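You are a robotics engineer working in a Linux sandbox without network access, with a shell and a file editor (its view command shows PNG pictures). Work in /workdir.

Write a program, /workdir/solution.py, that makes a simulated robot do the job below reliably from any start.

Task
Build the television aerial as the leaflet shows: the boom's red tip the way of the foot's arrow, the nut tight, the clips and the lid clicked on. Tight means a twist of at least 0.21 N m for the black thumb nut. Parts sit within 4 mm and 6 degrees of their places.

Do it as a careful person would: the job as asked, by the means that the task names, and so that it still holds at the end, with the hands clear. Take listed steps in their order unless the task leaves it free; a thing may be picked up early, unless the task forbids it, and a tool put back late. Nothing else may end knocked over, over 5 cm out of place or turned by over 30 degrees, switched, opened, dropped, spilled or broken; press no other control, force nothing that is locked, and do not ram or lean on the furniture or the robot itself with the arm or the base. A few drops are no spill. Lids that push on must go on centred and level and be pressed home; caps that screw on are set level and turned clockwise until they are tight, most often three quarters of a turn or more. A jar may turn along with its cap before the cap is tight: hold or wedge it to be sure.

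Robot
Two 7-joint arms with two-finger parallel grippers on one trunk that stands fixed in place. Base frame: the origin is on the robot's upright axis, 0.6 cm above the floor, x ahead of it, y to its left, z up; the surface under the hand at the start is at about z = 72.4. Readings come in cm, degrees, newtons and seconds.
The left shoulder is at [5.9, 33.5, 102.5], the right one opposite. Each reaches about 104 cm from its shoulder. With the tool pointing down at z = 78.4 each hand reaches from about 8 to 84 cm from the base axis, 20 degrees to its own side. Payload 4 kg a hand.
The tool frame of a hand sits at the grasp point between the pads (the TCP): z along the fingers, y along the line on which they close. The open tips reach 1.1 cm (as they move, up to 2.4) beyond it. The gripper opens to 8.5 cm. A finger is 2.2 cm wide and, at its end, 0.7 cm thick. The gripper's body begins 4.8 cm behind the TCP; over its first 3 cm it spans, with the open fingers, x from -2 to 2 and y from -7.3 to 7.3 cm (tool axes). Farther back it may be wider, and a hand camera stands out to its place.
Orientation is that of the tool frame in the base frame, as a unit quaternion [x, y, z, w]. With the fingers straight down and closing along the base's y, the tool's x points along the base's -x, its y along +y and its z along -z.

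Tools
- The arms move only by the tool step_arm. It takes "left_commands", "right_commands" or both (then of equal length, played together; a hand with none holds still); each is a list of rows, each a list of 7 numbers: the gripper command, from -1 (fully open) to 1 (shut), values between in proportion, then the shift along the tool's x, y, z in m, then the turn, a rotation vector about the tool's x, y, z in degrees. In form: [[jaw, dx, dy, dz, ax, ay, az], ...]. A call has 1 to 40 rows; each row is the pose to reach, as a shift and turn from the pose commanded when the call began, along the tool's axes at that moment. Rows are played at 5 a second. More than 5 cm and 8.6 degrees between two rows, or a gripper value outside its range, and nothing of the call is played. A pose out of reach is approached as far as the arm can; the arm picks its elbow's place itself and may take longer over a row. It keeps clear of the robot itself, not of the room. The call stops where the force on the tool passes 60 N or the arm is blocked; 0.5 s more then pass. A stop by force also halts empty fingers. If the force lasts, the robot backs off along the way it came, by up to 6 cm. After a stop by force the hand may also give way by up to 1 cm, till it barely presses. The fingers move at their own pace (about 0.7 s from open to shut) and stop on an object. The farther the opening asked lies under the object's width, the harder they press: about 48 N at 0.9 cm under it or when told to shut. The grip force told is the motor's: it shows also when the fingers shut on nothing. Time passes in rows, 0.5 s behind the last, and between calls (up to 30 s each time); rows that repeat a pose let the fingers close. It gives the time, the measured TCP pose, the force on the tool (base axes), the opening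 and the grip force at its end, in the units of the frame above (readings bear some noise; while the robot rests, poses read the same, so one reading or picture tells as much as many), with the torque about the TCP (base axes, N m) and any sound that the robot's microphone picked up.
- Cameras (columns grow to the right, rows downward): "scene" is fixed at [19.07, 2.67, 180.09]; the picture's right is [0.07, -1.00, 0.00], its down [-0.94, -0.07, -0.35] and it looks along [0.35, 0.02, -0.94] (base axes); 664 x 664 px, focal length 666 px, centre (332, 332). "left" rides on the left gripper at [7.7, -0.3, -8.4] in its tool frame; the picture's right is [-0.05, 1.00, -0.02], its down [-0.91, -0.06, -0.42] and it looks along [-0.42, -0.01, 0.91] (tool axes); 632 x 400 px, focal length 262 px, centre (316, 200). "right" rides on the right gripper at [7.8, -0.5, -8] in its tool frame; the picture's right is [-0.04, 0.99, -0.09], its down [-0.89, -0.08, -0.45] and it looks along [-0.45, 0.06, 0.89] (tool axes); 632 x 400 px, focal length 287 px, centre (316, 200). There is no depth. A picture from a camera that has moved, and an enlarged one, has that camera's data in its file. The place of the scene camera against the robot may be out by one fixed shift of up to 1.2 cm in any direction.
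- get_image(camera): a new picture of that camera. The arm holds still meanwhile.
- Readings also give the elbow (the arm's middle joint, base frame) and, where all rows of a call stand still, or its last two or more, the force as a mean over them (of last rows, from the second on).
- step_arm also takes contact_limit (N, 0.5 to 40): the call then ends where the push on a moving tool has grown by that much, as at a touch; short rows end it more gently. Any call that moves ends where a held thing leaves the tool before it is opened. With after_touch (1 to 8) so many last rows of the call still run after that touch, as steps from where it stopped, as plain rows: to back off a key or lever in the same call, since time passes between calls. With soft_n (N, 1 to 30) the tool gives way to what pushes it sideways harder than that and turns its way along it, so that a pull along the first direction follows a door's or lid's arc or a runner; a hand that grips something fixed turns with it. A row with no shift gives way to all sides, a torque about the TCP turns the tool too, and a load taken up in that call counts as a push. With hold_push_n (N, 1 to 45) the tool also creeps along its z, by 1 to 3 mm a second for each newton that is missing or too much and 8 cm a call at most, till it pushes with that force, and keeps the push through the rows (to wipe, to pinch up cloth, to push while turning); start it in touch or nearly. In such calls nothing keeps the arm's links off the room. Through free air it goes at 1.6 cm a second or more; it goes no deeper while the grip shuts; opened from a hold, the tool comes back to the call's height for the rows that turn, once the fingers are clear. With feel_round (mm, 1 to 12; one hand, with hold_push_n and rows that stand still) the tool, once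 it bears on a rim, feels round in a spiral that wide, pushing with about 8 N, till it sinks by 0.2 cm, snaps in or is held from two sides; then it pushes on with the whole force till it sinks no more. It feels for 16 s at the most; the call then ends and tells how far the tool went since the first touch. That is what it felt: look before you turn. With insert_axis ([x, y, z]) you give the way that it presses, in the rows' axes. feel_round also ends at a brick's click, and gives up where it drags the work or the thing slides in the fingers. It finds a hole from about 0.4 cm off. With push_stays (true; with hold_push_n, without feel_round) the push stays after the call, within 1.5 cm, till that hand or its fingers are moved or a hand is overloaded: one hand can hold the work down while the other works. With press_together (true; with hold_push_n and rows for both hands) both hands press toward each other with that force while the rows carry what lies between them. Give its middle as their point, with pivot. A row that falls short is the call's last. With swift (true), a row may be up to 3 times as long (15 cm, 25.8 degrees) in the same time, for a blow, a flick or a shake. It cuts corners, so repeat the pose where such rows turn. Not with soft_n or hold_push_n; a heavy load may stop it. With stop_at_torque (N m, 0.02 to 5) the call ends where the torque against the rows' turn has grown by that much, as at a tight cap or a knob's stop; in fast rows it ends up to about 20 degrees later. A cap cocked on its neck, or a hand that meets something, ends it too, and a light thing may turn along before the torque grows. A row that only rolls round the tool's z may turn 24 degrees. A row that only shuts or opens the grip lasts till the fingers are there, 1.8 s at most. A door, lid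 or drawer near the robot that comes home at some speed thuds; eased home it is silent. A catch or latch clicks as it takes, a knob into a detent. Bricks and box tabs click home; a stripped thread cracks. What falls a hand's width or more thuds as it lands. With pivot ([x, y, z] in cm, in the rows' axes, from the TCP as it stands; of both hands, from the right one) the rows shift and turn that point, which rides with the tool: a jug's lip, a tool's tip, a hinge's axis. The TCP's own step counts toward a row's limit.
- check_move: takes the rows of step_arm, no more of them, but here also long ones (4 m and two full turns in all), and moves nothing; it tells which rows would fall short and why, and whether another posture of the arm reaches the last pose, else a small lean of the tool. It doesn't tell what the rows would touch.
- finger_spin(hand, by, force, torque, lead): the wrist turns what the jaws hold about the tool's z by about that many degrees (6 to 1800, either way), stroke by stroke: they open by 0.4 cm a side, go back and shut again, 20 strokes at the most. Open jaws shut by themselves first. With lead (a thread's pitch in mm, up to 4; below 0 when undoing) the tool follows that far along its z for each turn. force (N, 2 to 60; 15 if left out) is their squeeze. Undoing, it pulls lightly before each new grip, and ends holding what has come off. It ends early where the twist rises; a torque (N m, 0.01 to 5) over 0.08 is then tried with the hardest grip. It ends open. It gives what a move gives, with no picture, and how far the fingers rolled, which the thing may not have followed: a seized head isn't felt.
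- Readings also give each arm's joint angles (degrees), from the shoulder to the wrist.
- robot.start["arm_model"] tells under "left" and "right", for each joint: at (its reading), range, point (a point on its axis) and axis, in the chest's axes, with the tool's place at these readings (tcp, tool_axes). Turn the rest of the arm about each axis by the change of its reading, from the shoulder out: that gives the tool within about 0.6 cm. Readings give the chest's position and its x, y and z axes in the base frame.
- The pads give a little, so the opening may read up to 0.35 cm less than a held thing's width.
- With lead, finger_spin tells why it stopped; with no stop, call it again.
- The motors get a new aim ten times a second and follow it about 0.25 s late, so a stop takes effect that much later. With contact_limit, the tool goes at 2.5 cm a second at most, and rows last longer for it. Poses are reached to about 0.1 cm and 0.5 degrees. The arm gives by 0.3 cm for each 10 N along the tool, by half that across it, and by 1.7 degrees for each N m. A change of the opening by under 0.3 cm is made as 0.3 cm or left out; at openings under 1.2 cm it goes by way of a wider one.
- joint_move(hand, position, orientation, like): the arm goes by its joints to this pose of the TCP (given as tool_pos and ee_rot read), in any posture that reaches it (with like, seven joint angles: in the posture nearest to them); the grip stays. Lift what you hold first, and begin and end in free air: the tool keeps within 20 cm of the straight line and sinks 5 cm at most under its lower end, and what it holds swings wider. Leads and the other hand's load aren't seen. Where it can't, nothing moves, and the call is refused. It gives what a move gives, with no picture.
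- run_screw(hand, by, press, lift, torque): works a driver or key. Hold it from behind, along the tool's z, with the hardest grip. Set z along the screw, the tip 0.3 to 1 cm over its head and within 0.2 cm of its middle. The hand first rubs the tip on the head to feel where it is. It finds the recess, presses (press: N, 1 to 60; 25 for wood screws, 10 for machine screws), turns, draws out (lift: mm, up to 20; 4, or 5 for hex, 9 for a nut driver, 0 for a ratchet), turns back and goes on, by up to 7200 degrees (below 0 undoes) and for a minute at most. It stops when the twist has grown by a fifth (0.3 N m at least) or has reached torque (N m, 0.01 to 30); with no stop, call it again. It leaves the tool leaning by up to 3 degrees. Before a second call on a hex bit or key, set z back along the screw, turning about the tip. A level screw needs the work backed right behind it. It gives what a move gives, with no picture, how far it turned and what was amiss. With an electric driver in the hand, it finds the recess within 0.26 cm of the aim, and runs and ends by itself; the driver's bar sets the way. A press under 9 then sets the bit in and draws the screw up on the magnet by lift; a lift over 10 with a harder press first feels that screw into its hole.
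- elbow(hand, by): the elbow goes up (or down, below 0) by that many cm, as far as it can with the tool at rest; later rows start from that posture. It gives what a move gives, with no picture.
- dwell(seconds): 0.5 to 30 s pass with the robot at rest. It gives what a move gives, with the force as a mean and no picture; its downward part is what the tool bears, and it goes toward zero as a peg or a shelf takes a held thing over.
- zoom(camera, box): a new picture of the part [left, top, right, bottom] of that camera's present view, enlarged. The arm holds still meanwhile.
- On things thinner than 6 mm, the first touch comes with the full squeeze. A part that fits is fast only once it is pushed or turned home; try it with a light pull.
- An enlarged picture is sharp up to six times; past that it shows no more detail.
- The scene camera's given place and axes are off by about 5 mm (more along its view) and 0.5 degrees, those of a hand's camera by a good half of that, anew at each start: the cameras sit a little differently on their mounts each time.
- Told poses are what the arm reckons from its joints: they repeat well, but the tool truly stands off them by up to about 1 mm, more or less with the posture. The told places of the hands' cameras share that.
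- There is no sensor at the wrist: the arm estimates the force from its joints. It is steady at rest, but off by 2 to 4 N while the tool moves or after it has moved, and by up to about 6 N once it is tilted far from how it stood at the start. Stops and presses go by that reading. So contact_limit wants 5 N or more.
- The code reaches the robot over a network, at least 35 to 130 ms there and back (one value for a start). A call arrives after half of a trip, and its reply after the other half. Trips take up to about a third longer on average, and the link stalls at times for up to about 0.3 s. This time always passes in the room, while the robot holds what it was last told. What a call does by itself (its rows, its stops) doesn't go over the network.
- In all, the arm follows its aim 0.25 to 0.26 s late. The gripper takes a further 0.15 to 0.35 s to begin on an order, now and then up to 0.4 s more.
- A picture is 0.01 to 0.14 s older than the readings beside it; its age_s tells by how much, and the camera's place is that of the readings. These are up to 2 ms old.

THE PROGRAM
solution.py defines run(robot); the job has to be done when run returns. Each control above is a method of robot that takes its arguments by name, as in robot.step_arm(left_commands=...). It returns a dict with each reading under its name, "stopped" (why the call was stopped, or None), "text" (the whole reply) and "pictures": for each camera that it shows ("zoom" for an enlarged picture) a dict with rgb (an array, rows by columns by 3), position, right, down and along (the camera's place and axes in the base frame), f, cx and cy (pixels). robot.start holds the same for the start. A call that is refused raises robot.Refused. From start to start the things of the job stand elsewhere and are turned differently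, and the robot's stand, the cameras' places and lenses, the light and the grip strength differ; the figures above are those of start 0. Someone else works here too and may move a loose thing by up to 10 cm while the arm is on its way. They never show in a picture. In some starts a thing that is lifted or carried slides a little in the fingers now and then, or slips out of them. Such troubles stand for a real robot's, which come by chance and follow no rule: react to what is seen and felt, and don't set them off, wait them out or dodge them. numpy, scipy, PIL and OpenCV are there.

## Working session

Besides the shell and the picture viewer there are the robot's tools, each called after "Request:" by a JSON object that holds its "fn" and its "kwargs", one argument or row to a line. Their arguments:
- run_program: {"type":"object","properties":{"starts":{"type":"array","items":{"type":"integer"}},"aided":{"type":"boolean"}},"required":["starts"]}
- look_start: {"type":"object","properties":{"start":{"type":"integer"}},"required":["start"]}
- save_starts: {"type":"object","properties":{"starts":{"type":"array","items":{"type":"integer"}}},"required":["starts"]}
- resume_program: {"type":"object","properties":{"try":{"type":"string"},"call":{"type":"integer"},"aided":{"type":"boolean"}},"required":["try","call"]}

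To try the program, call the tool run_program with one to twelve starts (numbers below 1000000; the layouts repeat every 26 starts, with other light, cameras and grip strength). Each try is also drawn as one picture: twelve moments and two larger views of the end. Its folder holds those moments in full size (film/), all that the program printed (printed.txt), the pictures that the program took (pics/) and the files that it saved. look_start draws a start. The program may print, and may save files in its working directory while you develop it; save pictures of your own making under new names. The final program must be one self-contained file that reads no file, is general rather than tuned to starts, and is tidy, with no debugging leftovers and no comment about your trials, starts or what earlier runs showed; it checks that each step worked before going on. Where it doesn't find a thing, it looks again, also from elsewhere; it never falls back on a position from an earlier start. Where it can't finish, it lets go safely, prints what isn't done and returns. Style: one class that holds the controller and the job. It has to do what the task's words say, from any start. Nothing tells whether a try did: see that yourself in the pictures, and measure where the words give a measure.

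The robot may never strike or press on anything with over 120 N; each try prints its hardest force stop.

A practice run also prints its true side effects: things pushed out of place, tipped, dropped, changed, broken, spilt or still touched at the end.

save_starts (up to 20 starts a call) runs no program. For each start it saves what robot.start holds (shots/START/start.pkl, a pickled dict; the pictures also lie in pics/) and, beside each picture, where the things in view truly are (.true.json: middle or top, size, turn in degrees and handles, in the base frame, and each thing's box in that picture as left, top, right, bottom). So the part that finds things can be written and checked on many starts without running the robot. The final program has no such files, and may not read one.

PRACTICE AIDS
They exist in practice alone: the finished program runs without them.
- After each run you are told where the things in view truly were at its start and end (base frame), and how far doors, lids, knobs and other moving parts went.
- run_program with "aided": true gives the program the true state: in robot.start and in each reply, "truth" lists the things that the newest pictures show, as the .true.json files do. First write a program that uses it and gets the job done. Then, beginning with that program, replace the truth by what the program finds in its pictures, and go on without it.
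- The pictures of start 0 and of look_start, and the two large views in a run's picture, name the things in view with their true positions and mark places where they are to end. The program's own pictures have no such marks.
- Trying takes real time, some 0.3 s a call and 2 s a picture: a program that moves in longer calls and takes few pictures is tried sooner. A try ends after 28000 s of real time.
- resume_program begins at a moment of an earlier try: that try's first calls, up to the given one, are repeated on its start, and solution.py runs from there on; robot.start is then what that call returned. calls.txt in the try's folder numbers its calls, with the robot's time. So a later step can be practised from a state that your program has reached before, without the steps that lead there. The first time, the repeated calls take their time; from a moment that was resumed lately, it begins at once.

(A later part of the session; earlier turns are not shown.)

View /workdir/tmp/a.png

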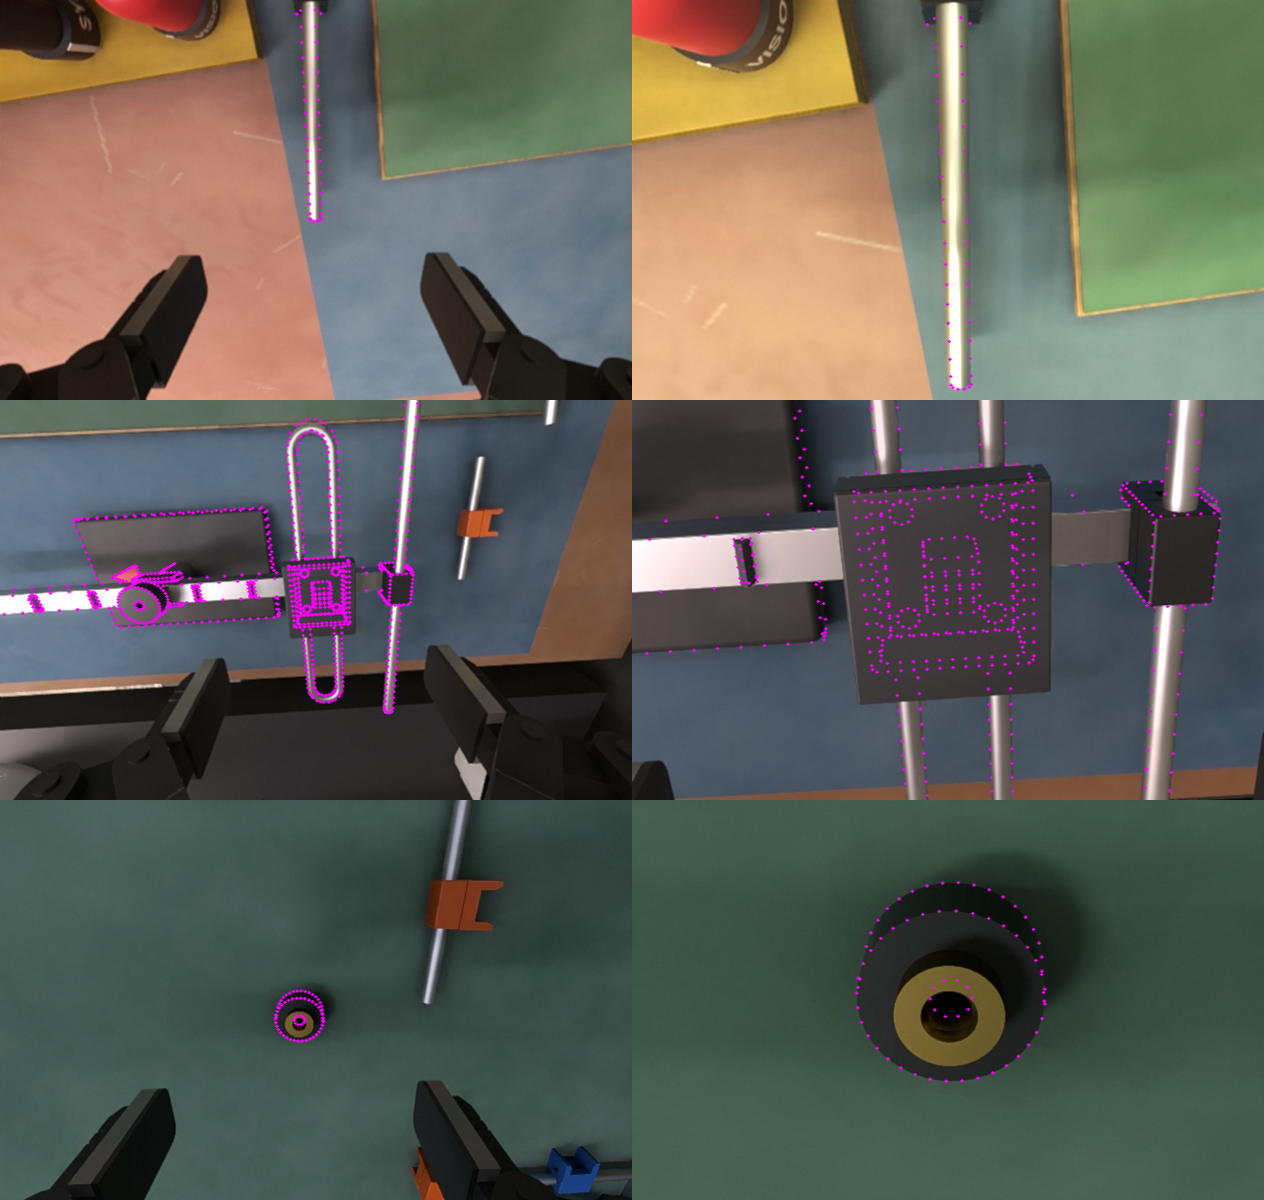

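```bash
cd /workdir && wc -l src/* && cat src/40_job.py
```

```text
  204 src/10_geom.py
   83 src/15_parts.py
  112 src/20_vision.py
  221 src/25_find.py
  150 src/30_plan.py
  726 src/40_job.py
 1496 total
# ---------------------------------------------------------------- the controller and the job

ROUGH_LEVEL = 73.5
STAND_OFF = 6.5
SEEN = 0.58

# The leaflet's steps: the part, what it goes on, its seat there, and how far above the seat it enters.
STEPS = [("boom", "foot", (0, 0, 5.5), 2.6), ("nut", "foot", (0, 0, 7.0), 1.1),
         *[(kind, "boom", (RIBS[kind][0], 0, 0.45), 1.1) for kind in ("dipole", "reflector")],
         ("balun", "dipole", (0, 0, 1.93), 1.4), ("lid", "dipole", (0, 0, 2.8), 0.6),
         *[(kind, "boom", (x, 0, 0.45), 1.1) for kind in ("blue", "yellow", "orange") for x in RIBS[kind]]]


class AerialBuilder:
    """Drives the robot through the leaflet's steps. A step that goes wrong raises RuntimeError and is tried again."""

    def __init__(self, robot):
        self.robot, self.last = robot, dict(robot.start)
        self.arms = {hand: arm_of(robot.start, hand) for hand in SIDE_OF}
        self.opening = dict.fromkeys(SIDE_OF, WIDE_OPEN)
        self.mount_error = {hand: np.eye(4) for hand in SIDE_OF}
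        self.held = {}
        self.things, self.reserved = [], []
        self.board = self.site = self.scale = self.room = None
        self.clicks = 0

    # ------------------------------------------------------------ readings and moves

    def call(self, name, **arguments):
        try:
            reply = getattr(self.robot, name)(**arguments)
        except self.robot.Refused as refusal:
            raise RuntimeError(f"{name} was refused: {refusal}") from refusal
        self.last.update(reply)
        self.clicks += any(sound in str(reply.get("heard")) for sound in ("snap", "click"))
        for hand, thing in self.held.items():
            thing.pose = self.pose(hand) @ inv(thing.grip)
        return reply

    def pose(self, hand):
        pose = shift(*self.last[f"{hand}_tool_pos"])
        pose[:3, :3] = Rotation.from_quat(self.last[f"{hand}_ee_rot"]).as_matrix()
        return pose

    def width(self, hand):
        return self.last[f"{hand}_width"]

    def push(self, hand):
        return self.last[f"{hand}_contact_force"][2]

    def play(self, hand, rows, **options):
        """Plays rows of shifts (cm) and turns; tells whether the call was stopped."""
        jaw = np.clip(1 - 2 * self.opening[hand] / WIDE_OPEN, -1, 1)
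        rows = np.c_[np.full(len(rows), jaw), np.multiply(rows, [0.01] * 3 + [1] * 3)].round(6)
        reply = self.call("step_arm", **{f"{hand}_commands": rows.tolist()}, **options)
        if hand in self.held and self.width(hand) < min(0.4, self.held[hand].width / 2):
            raise RuntimeError(f"the {self.held.pop(hand).kind} slipped out of the fingers")
        return bool(reply["stopped"])

    def follow(self, hand, path, stride=4.0, **options):
        """Moves the tool along the poses; tells whether it was stopped."""
        poses = paced([self.pose(hand), *path], stride)
        for chunk in np.array_split(poses, -(-len(poses) // 21)):
            steps = inv(self.pose(hand)) @ chunk
            if np.linalg.norm(steps[0, :3, 3]) > 4.9 or np.linalg.norm(turn_of(steps[0])) > 8.4:
                steps = [*paced([np.eye(4), steps[0]], stride), *steps[1:]]
            if self.play(hand, [[*step[:3, 3], *turn_of(step)] for step in steps], **options):
                return True
        return False

    def feel(self, hand, goal, force=6.0, stride=0.35):
        """Moves gently to the goal or to a touch; tells how much of the way is left."""
        self.follow(hand, [goal], stride, contact_limit=force)
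        return apart(self.pose(hand), goal)

    def jaws(self, hand, opening):
        if abs(opening - self.opening[hand]) > 0.05:
            self.opening[hand] = opening
            self.play(hand, np.zeros((2, 6)))

    def back_off(self, hand, way=STAND_OFF):
        self.follow(hand, [self.pose(hand) @ shift(z=-way)], 2.0)

    # ------------------------------------------------------------ keeping clear

    def floor(self, sunk=0.0):
        return body(self.room.floor, self.board.pose @ shift(z=-BOARD_THICKNESS - sunk))

    def hand_body(self, hand):
        return body(hand_model(round(self.width(hand), 1)), self.pose(hand))

    def obstacles(self, hand, *apart_from):
        things = [thing for thing in self.things if all(thing is not one for one in (self.held.get(hand), *apart_from))]
        return things + [self.room] * (self.room is not None)

    def load(self, hand, tool):
        """The hand and what it holds, with the tool at the given pose."""
        bodies = [body(self.hand_body(hand).model, tool)]
        if hand in self.held:
            bodies.append(body(self.held[hand].model, tool @ inv(self.held[hand].grip)))
        return bodies

    def lifted(self, hand, path):
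        """The path raised just over all that is in its way, or None if no height will do."""
        others = self.obstacles(hand) + [self.hand_body(OTHER[hand])]
        if self.board is not None:
            others += [self.board, self.floor()]
        ends = [clearance(self.load(hand, pose), others) for pose in (path[0], path[-1])]
        margin, heights = np.clip(min(ends) - 0.2, 0.6, 1.8), []
        for pose in path[1:-1]:
            lift = next((lift for lift in np.arange(0, 20, 1.5)
                         if clearance(self.load(hand, shift(z=lift) @ pose), others, margin) >= margin), None)
            if lift is None:
                return None
            heights.append(pose[2, 3] + lift)
        heights = np.r_[path[0][2, 3], heights, path[-1][2, 3]]
        raised = np.where(heights > [pose[2, 3] for pose in path], heights, 0)
        heights = np.maximum(heights, ndimage.maximum_filter1d(raised, 5))
        heights = np.minimum(np.maximum.accumulate(heights), np.maximum.accumulate(heights[::-1])[::-1])
        return [shift(z=z - pose[2, 3]) @ pose for z, pose in zip(heights, path)] + [path[-1]]

    def travel(self, hand, goal):
        """Takes the hand through free air to the goal, turning in mid-table where there is no room for it."""
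        arm, start = self.arms[hand], self.pose(hand)
        middle = np.r_[48.0, 14.0 * arm.side, max(start[2, 3], goal[2, 3])]
        for stops in ([], [placed(start, middle), placed(goal, middle)]):
            stops = [start, *stops, goal]
            path = self.lifted(hand, [pose for a, b in zip(stops, stops[1:]) for pose in sweep(arm, a, b)])
            if path is not None:
                break
        else:
            raise RuntimeError(f"no free way for the {hand} hand")
        if self.follow(hand, path, 3.0 if hand in self.held else 4.5) or apart(self.pose(hand), goal) > 2.0:
            raise RuntimeError(f"the {hand} hand was held up on its way")

    def park(self, hand):
        goal = tool_pose((40, 42, 103) if hand == "left" else (62, -29, 104), 0)
        if apart(self.pose(hand), goal) > 3:
            self.travel(hand, goal)

    # ------------------------------------------------------------ looking

    def view(self, hand, picture):
        camera = shift(*picture["position"])
        camera[:3, :3] = Rotation.from_matrix(np.c_[picture["right"], picture["down"], picture["along"]]).as_matrix()
        fingers = body(hand_model(round(self.width(hand), 1), False), self.pose(hand))
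        return make_view(picture, hand, camera @ self.mount_error[hand], [fingers, self.hand_body(OTHER[hand])])

    def zoom(self, hand, corner, size):
        return self.call("zoom", camera=hand, box=np.r_[corner, corner + size].astype(int).tolist())["pictures"]["zoom"]

    def sharp_view(self, hand):
        """The camera's whole view, put together from four enlarged quarters."""
        whole = self.call("get_image", camera=hand)["pictures"][hand]["rgb"]
        height, width = whole.shape[0] // 2, whole.shape[1] // 2
        rgb = np.zeros((4 * height, 4 * width, 3), np.float32)
        for x, y in ((width, height), (0, height), (width, 0), (0, 0)):
            quarter = self.zoom(hand, np.array([x, y]), (width, height))
            gain = whole[y:y + height, x:x + width].mean((0, 1)) / quarter["rgb"].mean((0, 1))
            rgb[2 * y:2 * (y + height), 2 * x:2 * (x + width)] = np.minimum(quarter["rgb"] * gain, 255)
        return self.view(hand, {**quarter, "rgb": rgb})

    def close_views(self, hand, point, span):
        """The camera's view, and an enlarged one that takes in the span round the point."""
        wide = self.view(hand, self.call("get_image", camera=hand)["pictures"][hand])
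        whole = np.array(wide.tone.shape[1::-1])
        size = whole * np.clip(span * wide.f / np.linalg.norm(point - wide.eye) / whole[1], 0.2, 0.7)
        corner = np.clip(project(wide, point) - size / 2, 0, whole - size)
        return [wide, self.view(hand, self.zoom(hand, corner, size))]

    def calibrate(self, hand):
        """Finds how the camera really sits on the hand, from the finger pads at three openings."""
        side, pairs = SIDE_OF[hand], []
        self.travel(hand, tool_pose((40, 12 * side, ROUGH_LEVEL + 13), -90 * side))
        for opening in (2.0, 5.0, WIDE_OPEN):
            self.jaws(hand, opening)
            view = self.sharp_view(hand)
            view.screens = []
            pairs.append((pad_model(self.width(hand)), view))
        tool = self.pose(hand)
        found = max((fit(pairs, tool @ shift(z=z), 0.3, 0.3, carry(inv(tool), view.eye)) for z in (0, -0.4, 0.4)),
                    key=lambda found: found.score)
        if found.score > 0.75:
            self.mount_error[hand] = inv(view.camera) @ tool @ inv(found.pose) @ view.camera

    def overlook(self, hand, x, y, yaw=0.0):
        self.travel(hand, tool_pose((x, y, ROUGH_LEVEL + 30), yaw, (8 + x / 7, 0)))
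        self.jaws(hand, WIDE_OPEN)
        return self.sharp_view(hand)

    def survey(self, offset=0.0):
        """Views of the whole table from above."""
        views = []
        for hand, inner, outer in (("right", -8, -29), ("left", 14, 36)):
            self.park(OTHER[hand])
            for x, y in ((36, (inner + outer) / 2), (54, inner), (71, inner), (71, outer), (54, outer)):
                views.append(self.overlook(hand, x - offset, y + offset, -4 * offset))
        return views

    def take_stock(self):
        """Measures the kit's size, the board and the room round it, and finds the parts."""
        for offset in (0.0, 4.0):
            views = self.survey(offset)
            foot = measure_foot(views, ROUGH_LEVEL)
            if foot is not None:
                break
        else:
            raise RuntimeError("the foot is nowhere to be seen")
        self.scale = round(foot[1], 3)
        board = self.board = find_board(views, foot[0][2, 3])
        depth, length = board.half
        board.model = make_model([box(depth, length, (-BOARD_THICKNESS, 0))], pitch=1.0)
        self.room = find_room(views, board)
        self.room.floor = make_model([box(100, 100, (-20, 0))], pitch=30.0)
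        self.site = placed(board.pose, carry(board.pose, (-depth - 12.5, 0, -BOARD_THICKNESS))) @ turn(z=90)
        self.site = self.site @ shift((3.0 - self.site[1, 3]) / self.site[1, 0])
        boom = search(views, "boom", self.scale, board)
        if boom is not None:
            growth = fit([(part_model("boom", self.scale), view) for view in views], boom.pose, 0.2, 0.2, stretch=0.01)
            self.scale = round(self.scale * (1 + 2 * growth.growth) / 3, 3)
        self.add("foot", foot[0])
        self.find_missing(views)

    def add(self, kind, pose):
        self.things.append(SimpleNamespace(kind=kind, model=part_model(kind, self.scale), pose=pose, built=False))

    def of_kind(self, kind):
        return [thing for thing in self.things if thing.kind == kind]

    def missing(self):
        return [kind for kind in PATCHES for _ in range(len(RIBS.get(kind, [0])) - len(self.of_kind(kind)))]

    def find_missing(self, views, near=None):
        for kind in self.missing():
            found = search(views, kind, self.scale, self.board, self.things, near)
            if found is not None:
                self.add(kind, found.pose)

    def forget(self, thing):
        self.things = [other for other in self.things if other is not thing]

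    def hunt(self, kind, near=None):
        """Looks for a missing part: from above where it was last, then all over the table."""
        if near is not None:
            hand = "left" if near[1] > 3 else "right"
            self.park(OTHER[hand])
            x, y = np.clip(near[0] - 4, 36, 70), np.clip(near[1], -23, 40)
            self.find_missing([self.overlook(hand, x, y + step) for step in (-6, 8)], near)
        for offset in (0.0, 4.0):
            if kind in self.missing():
                self.find_missing(self.survey(offset), near)
        if kind in self.missing():
            raise RuntimeError(f"the {kind} is nowhere to be seen")

    def refit(self, thing, views, slack=0.25, angle=3.0):
        """Corrects a thing's pose; tells whether the views show it there, or None if they can't tell."""
        others = [other for other in self.things if other is not thing and apart(other.pose, thing.pose) < 25]
        anchor = np.multiply(PATCHES[thing.kind][3], (0, 0, self.scale))
        pairs = [(thing.model, screened(view, others)) for view in views]
        found = fit(pairs, thing.pose, slack, tilt_doubt(thing.kind, angle), anchor)
        if found.count < 40:
            return None
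        if found.score > SEEN:
            thing.pose = found.pose
        return found.score > SEEN

    def refit_held(self, hand, views):
        """Measures how the held thing sits between the pads now."""
        thing, tool = self.held[hand], self.pose(hand)
        pinch = carry(thing.grip, (0, 0, tip_reach(thing.width) - 0.6))
        roll = 4.0 if thing.width < 1 else 0.5
        found = max((fit([(thing.model, view) for view in views], thing.pose, (slack, 0.05, slack),
                         (roll, 12 * slack, 0.5), pinch, axes=tool[:3, :3]) for slack in (0.15, 0.6)),
                    key=lambda found: round(found.score, 2))
        if found.score < SEEN:
            raise RuntimeError(f"the {thing.kind} has shifted in the fingers")
        thing.pose, thing.grip = found.pose, inv(found.pose) @ tool

    def refit_aerial(self, views, point):
        """Corrects the pose of all that is built so far, which may have slid on the mat."""
        built = [thing for thing in self.things if thing.built]
        frame = shift(*point)
        pairs = [(joined(built, frame), screened(view, self.held.values())) for view in views]
        found = fit(pairs, frame, (0.35, 0.35, 0.08), (0.1, 0.1, 1.5))
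        if found.score < SEEN:
            raise RuntimeError("the aerial has been moved")
        for thing in built:
            thing.pose = found.pose @ inv(frame) @ thing.pose

    # ------------------------------------------------------------ taking and putting down
< truncated lines 299-438 >
...:
        return np.array([effort(self.arms[hand], seat @ same @ grip, 3.0 if kind == "nut" else 33.0)
                         for same in alike(kind)])

    def seat_for(self, hand, thing, seat, grip, width):
        """Of the ways round in which a part fits its seat, the best for this grip, or None."""
        costs = self.seat_effort(hand, thing.kind, seat, grip)
        for index in np.argsort(costs)[:np.isfinite(costs).sum()]:
            pose = seat @ alike(thing.kind)[index]
            if self.room_for(thing, pose @ shift(z=0.4 if thing.kind == "balun" else 0.1), grip, width + 0.7) > 0.05:
                return pose
        return None

    def meetings(self, giver, height):
        """Poses for a rod at which the hands can meet on it, leaning apart, its top toward the taker."""
        point = carry(self.site, (-3, -17, height))
        return [shift(*point) @ turn(z=yaw) @ turn(x=45 * SIDE_OF[giver]) @ turn(z=90 * side)
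                for yaw in (0, -25, 25) for side in SIDES]

    def plan_fetch(self, thing, seat):
        """A grip with which a part can be seated, or a rod on its side be handed over."""
        ways = grips(thing.kind, self.scale)
        if thing.kind in ROD_LENGTH and tilt(thing.pose) > 45:
            near_clip = np.where(np.abs((ways.poses @ [0, 0, 1.8, 1])[:, 1]) < 3.9 * self.scale, np.inf, 0.0)
            return self.plan_grip(thing, lambda hand: near_clip + 0.3 * np.min(
                [effort(self.arms[hand], pose @ ways.poses, 68) for pose in self.meetings(hand, 9)], 0))
        return self.plan_grip(
            thing, lambda hand: self.seat_effort(hand, thing.kind, seat, ways.poses).min(0),
            lambda hand, index: self.seat_for(hand, thing, seat, ways.poses[index], ways.widths[index]) is not None)

    def hand_over(self, giver, seat):
        """The other hand takes the held rod by its clip; gives that hand."""
        thing, taker = self.held[giver], OTHER[giver]
        ways = grips(thing.kind, self.scale)
        square = [index for index in np.flatnonzero((ways.widths > 1.2) & (ways.poses[:, 2, 2] < -0.999))
                  if self.seat_for(taker, thing, seat, ways.poses[index], ways.widths[index]) is not None]
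        options = [(effort(self.arms[giver], pose @ thing.grip, 75) + height / 3 + ways.costs[index]
                    + effort(self.arms[taker], pose @ ways.poses[index], 75), pose, index)
                   for height in (8, 11, 14, 18) for pose in self.meetings(giver, height) for index in square]
        for cost, pose, index in sorted(options, key=lambda option: option[0]):
            hands = self.load(giver, pose @ thing.grip) + [body(hand_model(WIDE_OPEN), pose @ ways.poses[index])]
            if cost < np.inf and clearance(hands, self.obstacles(giver) + [self.board]) > 1.5:
                break
        else:
            raise RuntimeError(f"no place to hand the {thing.kind} over")
        self.travel(giver, pose @ thing.grip)
        self.jaws(taker, WIDE_OPEN)
        self.travel(taker, thing.pose @ ways.poses[index] @ shift(z=-STAND_OFF))
        if not self.refit(thing, self.close_views(taker, carry(thing.pose, (0, 0, 1.5)), 10), 0.3, 5.0):
            raise RuntimeError(f"the {thing.kind} has shifted in the fingers")
        thing.grip = inv(thing.pose) @ self.pose(giver)
        self.close_on(taker, thing, index, ways.widths[index] + 1.6)
        self.held[taker] = self.held.pop(giver)
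        self.jaws(giver, 2.6)
        self.back_off(giver)
        self.park(giver)
        return taker

    def fetch(self, kind, seat):
        """Gets a part of this kind into a hand that can seat it; gives the hand."""
        if all(thing.built for thing in self.of_kind(kind)):
            self.hunt(kind)
        loose = sorted((thing for thing in self.of_kind(kind) if not thing.built),
                       key=lambda thing: apart(thing.pose, seat))
        thing = next((thing for thing in loose if self.plan_fetch(thing, seat)), loose[0])
        self.uncover(thing, functools.partial(self.plan_grip, thing, lambda hand: 0.0))
        if self.plan_fetch(thing, seat) is None:
            self.move_aside(thing)
        hand = self.take(thing, functools.partial(self.plan_fetch, thing, seat))
        self.lift(hand)
        return self.hand_over(hand, seat) if tilt(thing.pose) > 45 else hand

    def seat_of(self, step):
        return self.of_kind(step[1])[0].pose @ shift(*np.multiply(step[2], self.scale))

    def look_at_seat(self, hand, step):
        """Fresh views of the step's seat, with which the aerial's pose is corrected."""
        point = carry(self.seat_of(step), (0, 0, step[3] + 1))
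        views = self.close_views(hand, point, 9)
        if hand in self.held:
            self.refit_held(hand, views)
        self.refit_aerial(views, point)
        self.refit(self.of_kind(step[1])[0], views, 0.08, 0.7)
        return views

    def aim(self, hand, step):
        """The tool's pose with the held part in its seat."""
        thing = self.held[hand]
        seat = self.seat_of(step)
        if apart(thing.pose, seat) < 8:
            pose = min((seat @ same for same in alike(thing.kind)), key=lambda pose: np.abs(pose - thing.pose).sum())
            if tilt(inv(pose) @ thing.pose) < 30:
                return pose @ thing.grip
        pose = self.seat_for(hand, thing, seat, thing.grip, thing.width)
        if pose is None:
            raise RuntimeError(f"the {thing.kind} can't be seated as it is held")
        return pose @ thing.grip

    def seat(self, hand, step):
        """Lowers the held part into its seat, by eye and then by feel."""
        kind, entry = step[0], step[3] * self.scale
        proud = {"nut": 0.85, "balun": 0.75, "boom": 0.3}.get(kind, 0.35)
        for attempt in range(4):
            self.travel(hand, shift(z=entry + 1.8) @ self.aim(hand, step))
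            self.look_at_seat(hand, step)
            goal = self.aim(hand, step)
            self.follow(hand, [shift(z=entry + 0.6) @ goal], 1.5)
            self.feel(hand, shift(z=-0.35) @ goal, 7.0, 0.2)
            left = self.pose(hand)[2, 3] - goal[2, 3]
            if left > proud and attempt and kind in ("boom", "nut"):
                self.play(hand, np.zeros((5, 6)), hold_push_n=9, feel_round=3)
                left = self.pose(hand)[2, 3] - goal[2, 3]
            if left < proud:
                return
            self.lift(hand, entry + 1.8 - left)
        raise RuntimeError(f"the {kind} doesn't go into its seat")

    # ------------------------------------------------------------ the steps

    def place_foot(self):
        """Draws the heavy foot to the middle of the mat, where both hands reach all of the aerial."""
        if not self.of_kind("foot"):
            self.hunt("foot")
        foot, ways = self.of_kind("foot")[0], grips("foot", self.scale)
        along, across, height = carry(inv(self.site), foot.pose[:3, 3])
        share = min(1.0, 9.0 / max(abs(across), 1.0))
        turned = self.site @ shift(along * share, across * share, height)
        drawn = placed(foot.pose, turned[:3, 3])
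        self.reserved = [body(foot.model, pose) for u in np.linspace(0.1, 1, 10) for pose in (
            foot.pose + u * (drawn - foot.pose), turned @ turn(z=180 * u), turned + u * (self.site - turned))]
        in_way = [thing for thing in self.things if thing is not foot and (
            clearance([thing], self.reserved) < min(0.8, clearance([thing], [foot]) - 0.2)
            or thing.kind != "boom" and clearance([thing], [self.building_room(8)]) < 0)]
        for thing in sorted(in_way, key=lambda thing: thing.pose[0, 3]):
            self.move_aside(thing)
        hand = self.take(foot, lambda: self.plan_grip(foot, lambda hand: effort(self.arms[hand], self.site @ ways.poses)))
        self.lift(hand, 1.0)
        stops = [self.pose(hand), drawn @ foot.grip, turned @ foot.grip, shift(z=height) @ self.site @ foot.grip]
        self.follow(hand, [pose for a, b in zip(stops, stops[1:]) for pose in sweep(self.arms[hand], a, b)], 1.2)
        self.feel(hand, shift(z=-1.0) @ self.site @ foot.grip, 8.0, 0.25)
        self.let_go(hand)
        foot.pose = self.site
        self.jaws(hand, WIDE_OPEN)
        self.inspect(hand, foot)
        off, angle = misfit("foot", foot.pose, self.site)
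        if np.linalg.norm(off) > 2 or angle > 8:
            raise RuntimeError("the foot isn't where it was set down")
        foot.built, self.reserved = True, []

    def over_boom(self, hand, x, z, yaws, lean=0.0):
        """The easiest tool pose over the boom with the shut fingertips at x and z."""
        boom = self.of_kind("boom")[0].pose
        tools = np.array([boom @ shift(x * self.scale, 0, z * self.scale) @ turn(y=lean) @ turn(z=yaw) @ turn(x=180)
                          @ shift(z=-tip_reach(0)) for yaw in yaws])
        return tools[effort(self.arms[hand], tools).argmin()]

    def touch(self, hand, tool):
        """Sets the shut fingertips down at the pose; gives the force that was read in free air."""
        self.jaws(hand, 0.0)
        self.travel(hand, tool @ shift(z=-2.5))
        self.follow(hand, [tool @ shift(z=-1.0)], 1.5)
        free = self.push(hand)
        self.feel(hand, tool @ shift(z=0.5), 6.0, 0.2)
        return free

    def bear_on(self, hand, free, force, clicks=None):
        """Pushes down, step by step, up to the force or till something clicks."""
        for _ in range(9):
            lacking = force - (self.push(hand) - free)
            if lacking < 2 or clicks is not None and self.clicks > clicks:
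                break
            self.follow(hand, [shift(z=-min(0.4, lacking / 30)) @ self.pose(hand)], 0.2)

    def press(self, thing):
        """Presses a seated part till it clicks, the other hand keeping the aerial from tipping."""
        boom, clicks = self.of_kind("boom")[0], self.clicks
        top = {"dipole": 1.93, "lid": 1.35, "balun": 1.56}.get(thing.kind, 2.98) * self.scale
        x, _, z = carry(inv(boom.pose) @ thing.pose, (0, 0, top)) / self.scale
        hand = "left" if x * boom.pose[1, 0] > 0 else "right"
        helper = OTHER[hand]
        if abs(x) > 10:
            lid = self.of_kind("lid")[0] if x > 0 else None
            rest = carry(inv(boom.pose) @ lid.pose, (0, 0, 1.35)) / self.scale if lid else (11.0, 0, 1.5)
            self.step_back(hand, x)
            self.step_back(helper, rest[0])
            self.bear_on(helper, self.touch(helper, self.over_boom(helper, rest[0], rest[2], (90, -90))), 14.0)
        else:
            self.park(helper)
        self.bear_on(hand, self.touch(hand, self.over_boom(hand, x, z, (90, -90))), 46.0, clicks)
        self.back_off(hand, STAND_OFF + 1)
        if abs(x) > 10:
            self.back_off(helper)
        return hand, self.clicks > clicks

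    def step_back(self, hand, x):
        """Parks the hand if it is over the other half of the boom than x."""
        if carry(inv(self.of_kind("boom")[0].pose), self.pose(hand)[:3, 3])[0] * np.sign(x) < 8:
            self.park(hand)

    def tighten(self, hand):
        """Runs the held nut down the stud while the other hand holds the boom."""
        nut, helper, boom = self.held.pop(hand), OTHER[hand], self.of_kind("boom")[0]
        end = SIDE_OF[helper] * np.sign(boom.pose[1, 0])
        hold = self.over_boom(helper, 17.0 * end, 0.1, [90 - 90 * end], 25 * end)
        self.jaws(helper, 4.0)
        self.travel(helper, hold @ shift(z=-4))
        self.feel(helper, hold)
        self.jaws(helper, 0.0)
        for _ in range(8):
            tight = self.call("finger_spin", hand=hand, by=1800, lead=1.0, torque=0.45)["stopped"]
            self.call("get_image", camera=hand)
            log(self.err(nut))
            if tight:
                break
        for _ in range(2):
            self.call("finger_spin", hand=hand, by=90, lead=1.0, torque=0.45)
            self.call("get_image", camera=hand)
            log(self.err(nut))
        self.jaws(hand, nut.width + 1.6)
        self.jaws(helper, 4.0)
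        self.back_off(helper)
        self.back_off(hand)
        return tight

    def install(self, step):
        """Does one step of the leaflet and checks it."""
        kind = step[0]
        hand = self.fetch(kind, self.seat_of(step))
        thing, clicks = self.held[hand], self.clicks
        self.seat(hand, step)
        fast = self.clicks > clicks or kind in ("boom", "balun")
        if kind == "nut":
            fast = self.tighten(hand)
        else:
            self.let_go(hand, 0.7)
        self.check_seated(hand, thing, step)
        if not fast and kind != "nut":
            hand, fast = self.press(thing)
            self.check_seated(hand, thing, step)
        if not fast:
            print(f"the {kind} may not be fast")

    def check_seated(self, hand, thing, step):
        self.jaws(hand, WIDE_OPEN)
        thing.built = False
        views = self.look_at_seat(hand, step)
        thing.pose = self.seat_of(step)
        seen = self.refit(thing, views, 0.2, 3.0)
        off, angle = misfit(thing.kind, thing.pose, self.seat_of(step))
        if not seen or np.linalg.norm(off[:2]) > 0.35 or abs(off[2]) > 0.7 or angle > 7:
            raise RuntimeError(f"the {thing.kind} doesn't sit right")
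        thing.built = True

    def free_hands(self):
        """Puts down what the hands hold and draws them back."""
        for hand in sorted(SIDE_OF, key=lambda hand: hand in self.held):
            if hand in self.held:
                self.lift(hand, 3.0)
                self.park(OTHER[hand])
                self.set_down(hand, self.free_place(hand))
            elif self.pose(hand)[2, 3] < ROUGH_LEVEL + 25:
                if self.width(hand) > 0.3:
                    self.jaws(hand, max(self.opening[hand], min(self.width(hand) + 1, WIDE_OPEN)))
                self.back_off(hand, 5.0)

    def persist(self, action, *arguments):
        for _ in range(5):
            try:
                return action(*arguments)
            except RuntimeError as setback:
                print(f"{setback}; trying again")
            try:
                self.free_hands()
            except RuntimeError as setback:
                print(setback)
        raise RuntimeError("too many setbacks")

    def get_ready(self):
        for hand, side in SIDE_OF.items():
            self.call("joint_move", hand=hand, position=[36, 36 if side > 0 else -31, 103], orientation=[1, 0, 0, 0],
                      like=[0, 10, 0, 115, 0, 55, 0] if side > 0 else [15, 10, 20, 115, -5, 55, 0])
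        for hand in SIDE_OF:
            self.calibrate(hand)
            self.park(hand)

    def build(self):
        self.persist(self.get_ready)
        self.persist(self.take_stock)
        self.persist(self.place_foot)
        for step in STEPS:
            self.persist(self.install, step)
        for hand in SIDE_OF:
            self.park(hand)


def run(robot):
    AerialBuilder(robot).build()
```

```bash
cd /workdir && cat src/30_plan.py
```

```text
# ---------------------------------------------------------------- reach, paths and grips

SIDE_OF = {"left": 1, "right": -1}
OTHER = {"left": "right", "right": "left"}
WIDE_OPEN = 8.5


def arm_of(start, hand):
    """An arm's joint axes as they stand at the start, its shoulder and the lengths of its links."""
    told, chest = start["arm_model"][hand], shift(*start["chest position"])
    chest[:3, :3] = np.transpose(start["chest axes"])
    tool = shift(*told["tcp"])
    tool[:3, :3] = Rotation.from_matrix(np.transpose(told["tool_axes"])).as_matrix()
    points, tool = carry(chest, told["point"]), chest @ tool
    upper, fore, wrist = np.linalg.norm(np.diff([*points[1::2], tool[:3, 3]], axis=0), axis=1)
    return SimpleNamespace(points=points, axes=unit(told["axis"] @ chest[:3, :3].T), angles=np.array(told["at"]),
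                           tool=tool, shoulder=points[1], upper=upper, fore=fore, wrist=wrist, side=SIDE_OF[hand])


def stance(arm, angles):
    """Where the arm's joints and its tool are at these joint angles."""
    moved, points, axes = np.eye(4), [], []
    for point, axis, angle in zip(arm.points, arm.axes, angles - arm.angles):
        moved = moved @ shift(*point) @ turn(*axis * angle) @ shift(*-point)
        points.append(carry(moved, point))
        axes.append(moved[:3, :3] @ axis)
    return SimpleNamespace(points=np.array(points), axes=np.array(axes), tool=moved @ arm.tool)


def joint_angles(arm, tool, like):
    """The joint angles near the given ones that put the tool at the pose; the upper arm's roll is kept."""
    angles, free = np.array(like, float), [0, 1, 3, 4, 5, 6]
    for _ in range(40):
        now = stance(arm, angles)
        miss = np.r_[(tool - now.tool)[:3, 3], 0.5 * turn_of(tool @ inv(now.tool))]
        if np.linalg.norm(miss) < 0.01:
            break
        effects = np.c_[np.radians(np.cross(now.axes, now.tool[:3, 3] - now.points)), 0.5 * now.axes][free]
        step = np.linalg.solve(effects @ effects.T + 1e-4 * np.eye(6), effects @ miss)
        angles[free] += step / max(1.0, np.abs(step).max() / 15)
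    return angles


def elbow_up(arm, tool, roll=0.0):
    """The joint angles for a tool pose with the elbow up, or rolled inward."""
    stand = posture(arm, tool)
    return joint_angles(arm, tool, [stand.inboard, 35, roll, 90, 0, 55, -arm.side * stand.twist])


def posture(arm, tools):
    """How the arm stands, elbow up, at each of the tool poses; twist is the wrist's turn from its middle."""
    x, z = tools[..., :3, 0], tools[..., :3, 2]
    out = tools[..., :3, 3] - arm.wrist * z - arm.shoulder
    reach = np.linalg.norm(out, axis=-1, keepdims=True)
    along = np.minimum((reach ** 2 + arm.upper ** 2 - arm.fore ** 2) / (2 * reach), arm.upper)
    elbow = unit(out) * along + unit(UP - out * out[..., 2:] / reach ** 2) * np.sqrt(arm.upper ** 2 - along ** 2)
    fore = unit(out - elbow)
    return SimpleNamespace(reach=reach[..., 0], elbow=arm.shoulder + elbow, inboard=-arm.side * heading(out.T),
                           bend=np.degrees(np.arccos(np.clip((fore * z).sum(-1), -1, 1))),
                           twist=np.degrees(np.arctan2((np.cross(x, fore) * z).sum(-1), (fore * x).sum(-1))))


def effort(arm, tools, most_lean=42.0):
    """What each of the tool poses costs the arm; infinite where it is out of reach."""
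    stand = posture(arm, tools)
    lean = np.degrees(np.arccos(np.clip(-tools[..., 2, 2], -1, 1)))
    cost = ((lean / 25) ** 2 + ((stand.twist - 15 * arm.side) / 140) ** 4 + (stand.inboard / 60) ** 2
            + np.maximum(stand.reach - 62, 0) / 10)
    possible = ((lean < most_lean) & (np.abs(stand.twist) < 165) & (stand.bend > 8) & (stand.bend < 112)
                & (stand.reach > 27) & (stand.reach < arm.upper + arm.fore - 1.5) & (stand.inboard < 72))
    return np.where(possible, cost, np.inf)


def sweep(arm, start, goal):
    """Poses along the straight line, the wrist turning the way round that its range allows."""
    (yaw, lean), (last_yaw, last_lean) = yaw_and_lean(start), yaw_and_lean(goal)
    twist = posture(arm, goal).twist - posture(arm, start).twist
    swing = twist + wrap(last_yaw - yaw - twist)
    count = 2 + int(max(apart(start, goal) / 2, abs(swing) / 6, np.linalg.norm(last_lean - lean) / 6))
    return [tool_pose(start[:3, 3] + u * (goal - start)[:3, 3], yaw + u * swing, lean + u * (last_lean - lean))
            for u in np.linspace(0, 1, count)]


def paced(path, stride):
    """One pose a row along the path, easing in and out."""
    path = np.array(path)
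    turns = Rotation.from_matrix(path[:, :3, :3])
    rows = np.maximum(np.linalg.norm(np.diff(path[:, :3, 3], axis=0), axis=1) / stride,
                      np.degrees((turns[1:] * turns[:-1].inv()).magnitude()) / 8.0)
    marks = np.r_[0, np.cumsum(rows + 1e-6)]
    speeds = np.r_[0.4, np.ones(int(marks[-1] + 0.2)), 0.6, 0.3] if marks[-1] > 1 else np.ones(1)
    at = np.minimum(np.cumsum(speeds) / speeds.sum(), 1) * marks[-1]
    poses = np.tile(np.eye(4), (len(at), 1, 1))
    poses[:, :3, :3] = Slerp(marks, turns)(at).as_matrix()
    poses[:, :3, 3] = np.transpose([np.interp(at, marks, path[:, axis, 3]) for axis in range(3)])
    return poses


@lru_cache(maxsize=None)
def grips(kind, scale):
    """The ways to hold a part: tool poses in its frame, each with the width between the pads and a cost."""
    found = []

    def add(point, facing, width, depths, cost=0.0, pitches=range(-40, 41, 10), flips=(0, 180)):
        for pitch, flip, (rank, depth) in itertools.product(pitches, flips, enumerate(depths)):
            pose = (shift(*np.multiply(point, scale)) @ facing @ turn(x=180) @ turn(y=pitch) @ turn(z=flip)
                    @ shift(z=depth * scale - tip_reach(width * scale)))
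            found.append((pose, width * scale, cost + 0.35 * rank ** 2))

    crosswise = turn(z=90)
    if kind in ROD_LENGTH:
        add((0, 0, 2.35), crosswise, 1.58, (0.6, 0.3, 0.1))
        for out, side, roll in itertools.product((2.7, 3.5, 4.4, 5.3, 6.2, 8.5, 11.0), SIDES, range(0, 360, 9)):
            if out < ROD_LENGTH[kind] / 2 - 0.7:
                add((0, side * out, 2.35), turn(y=roll) @ crosswise, 0.76, (0.8, 0.5, 0.35), 0.3 * out,
                    range(-36, 37, 12))
    elif kind == "dipole":
        add((0, 0, 2.5), crosswise, 4.0, (0.8, 0.4))
        for y in (-5.5, -3.8, 3.8, 5.5):
            add((0, y, 2.5), crosswise, 3.0, (0.9,), 0.6 * abs(y))
    elif kind == "foot":
        add((0, 0, 5.3), UPRIGHT, 2.42, (2.6, 1.8, 1.0))
    elif kind == "boom":
        for x, flip in itertools.product((-5.5, -3.4, 3.4, 5.5), (0, 180)):
            add((x, 0, 0.75), UPRIGHT, 1.49, (0.4, 0.1), 0.4 * abs(x) + 2.0 * ((x > 0) == (flip == 0)), flips=[flip])
    elif kind == "nut":
        for yaw in range(0, 180, 15):
            add((0, 0, 1.2), turn(z=yaw), 2.8, (0.65, 0.4))
    elif kind == "lid":
        add((0, 0, 0.9), crosswise, 4.56, (0.5, 0.25))
        add((0, 0, 0.9), UPRIGHT, 5.16, (0.5, 0.25), 0.3)
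    else:
        add((0, 0, 1.1), UPRIGHT, 1.4, (0.4, 0.25))
        add((0, 0, 1.1), crosswise, 1.3, (0.4, 0.25), 1.0)
    poses, widths, costs = (np.array(column) for column in zip(*found))
    return SimpleNamespace(poses=poses, widths=widths, costs=costs)


def alike(kind):
    """The turns after which a part fits its seat just the same."""
    return [turn(z=yaw) for yaw in range(0, 360, {"foot": 360, "boom": 360, "nut": 30}.get(kind, 180))]


def misfit(kind, pose, seat):
    """How far a part is from its seat: the shift in the seat's axes, and the angle."""
    off = inv(seat) @ pose
    angle = tilt(off) if kind == "nut" else min(np.linalg.norm(turn_of(off @ same)) for same in alike(kind))
    return off[:3, 3], angle
```

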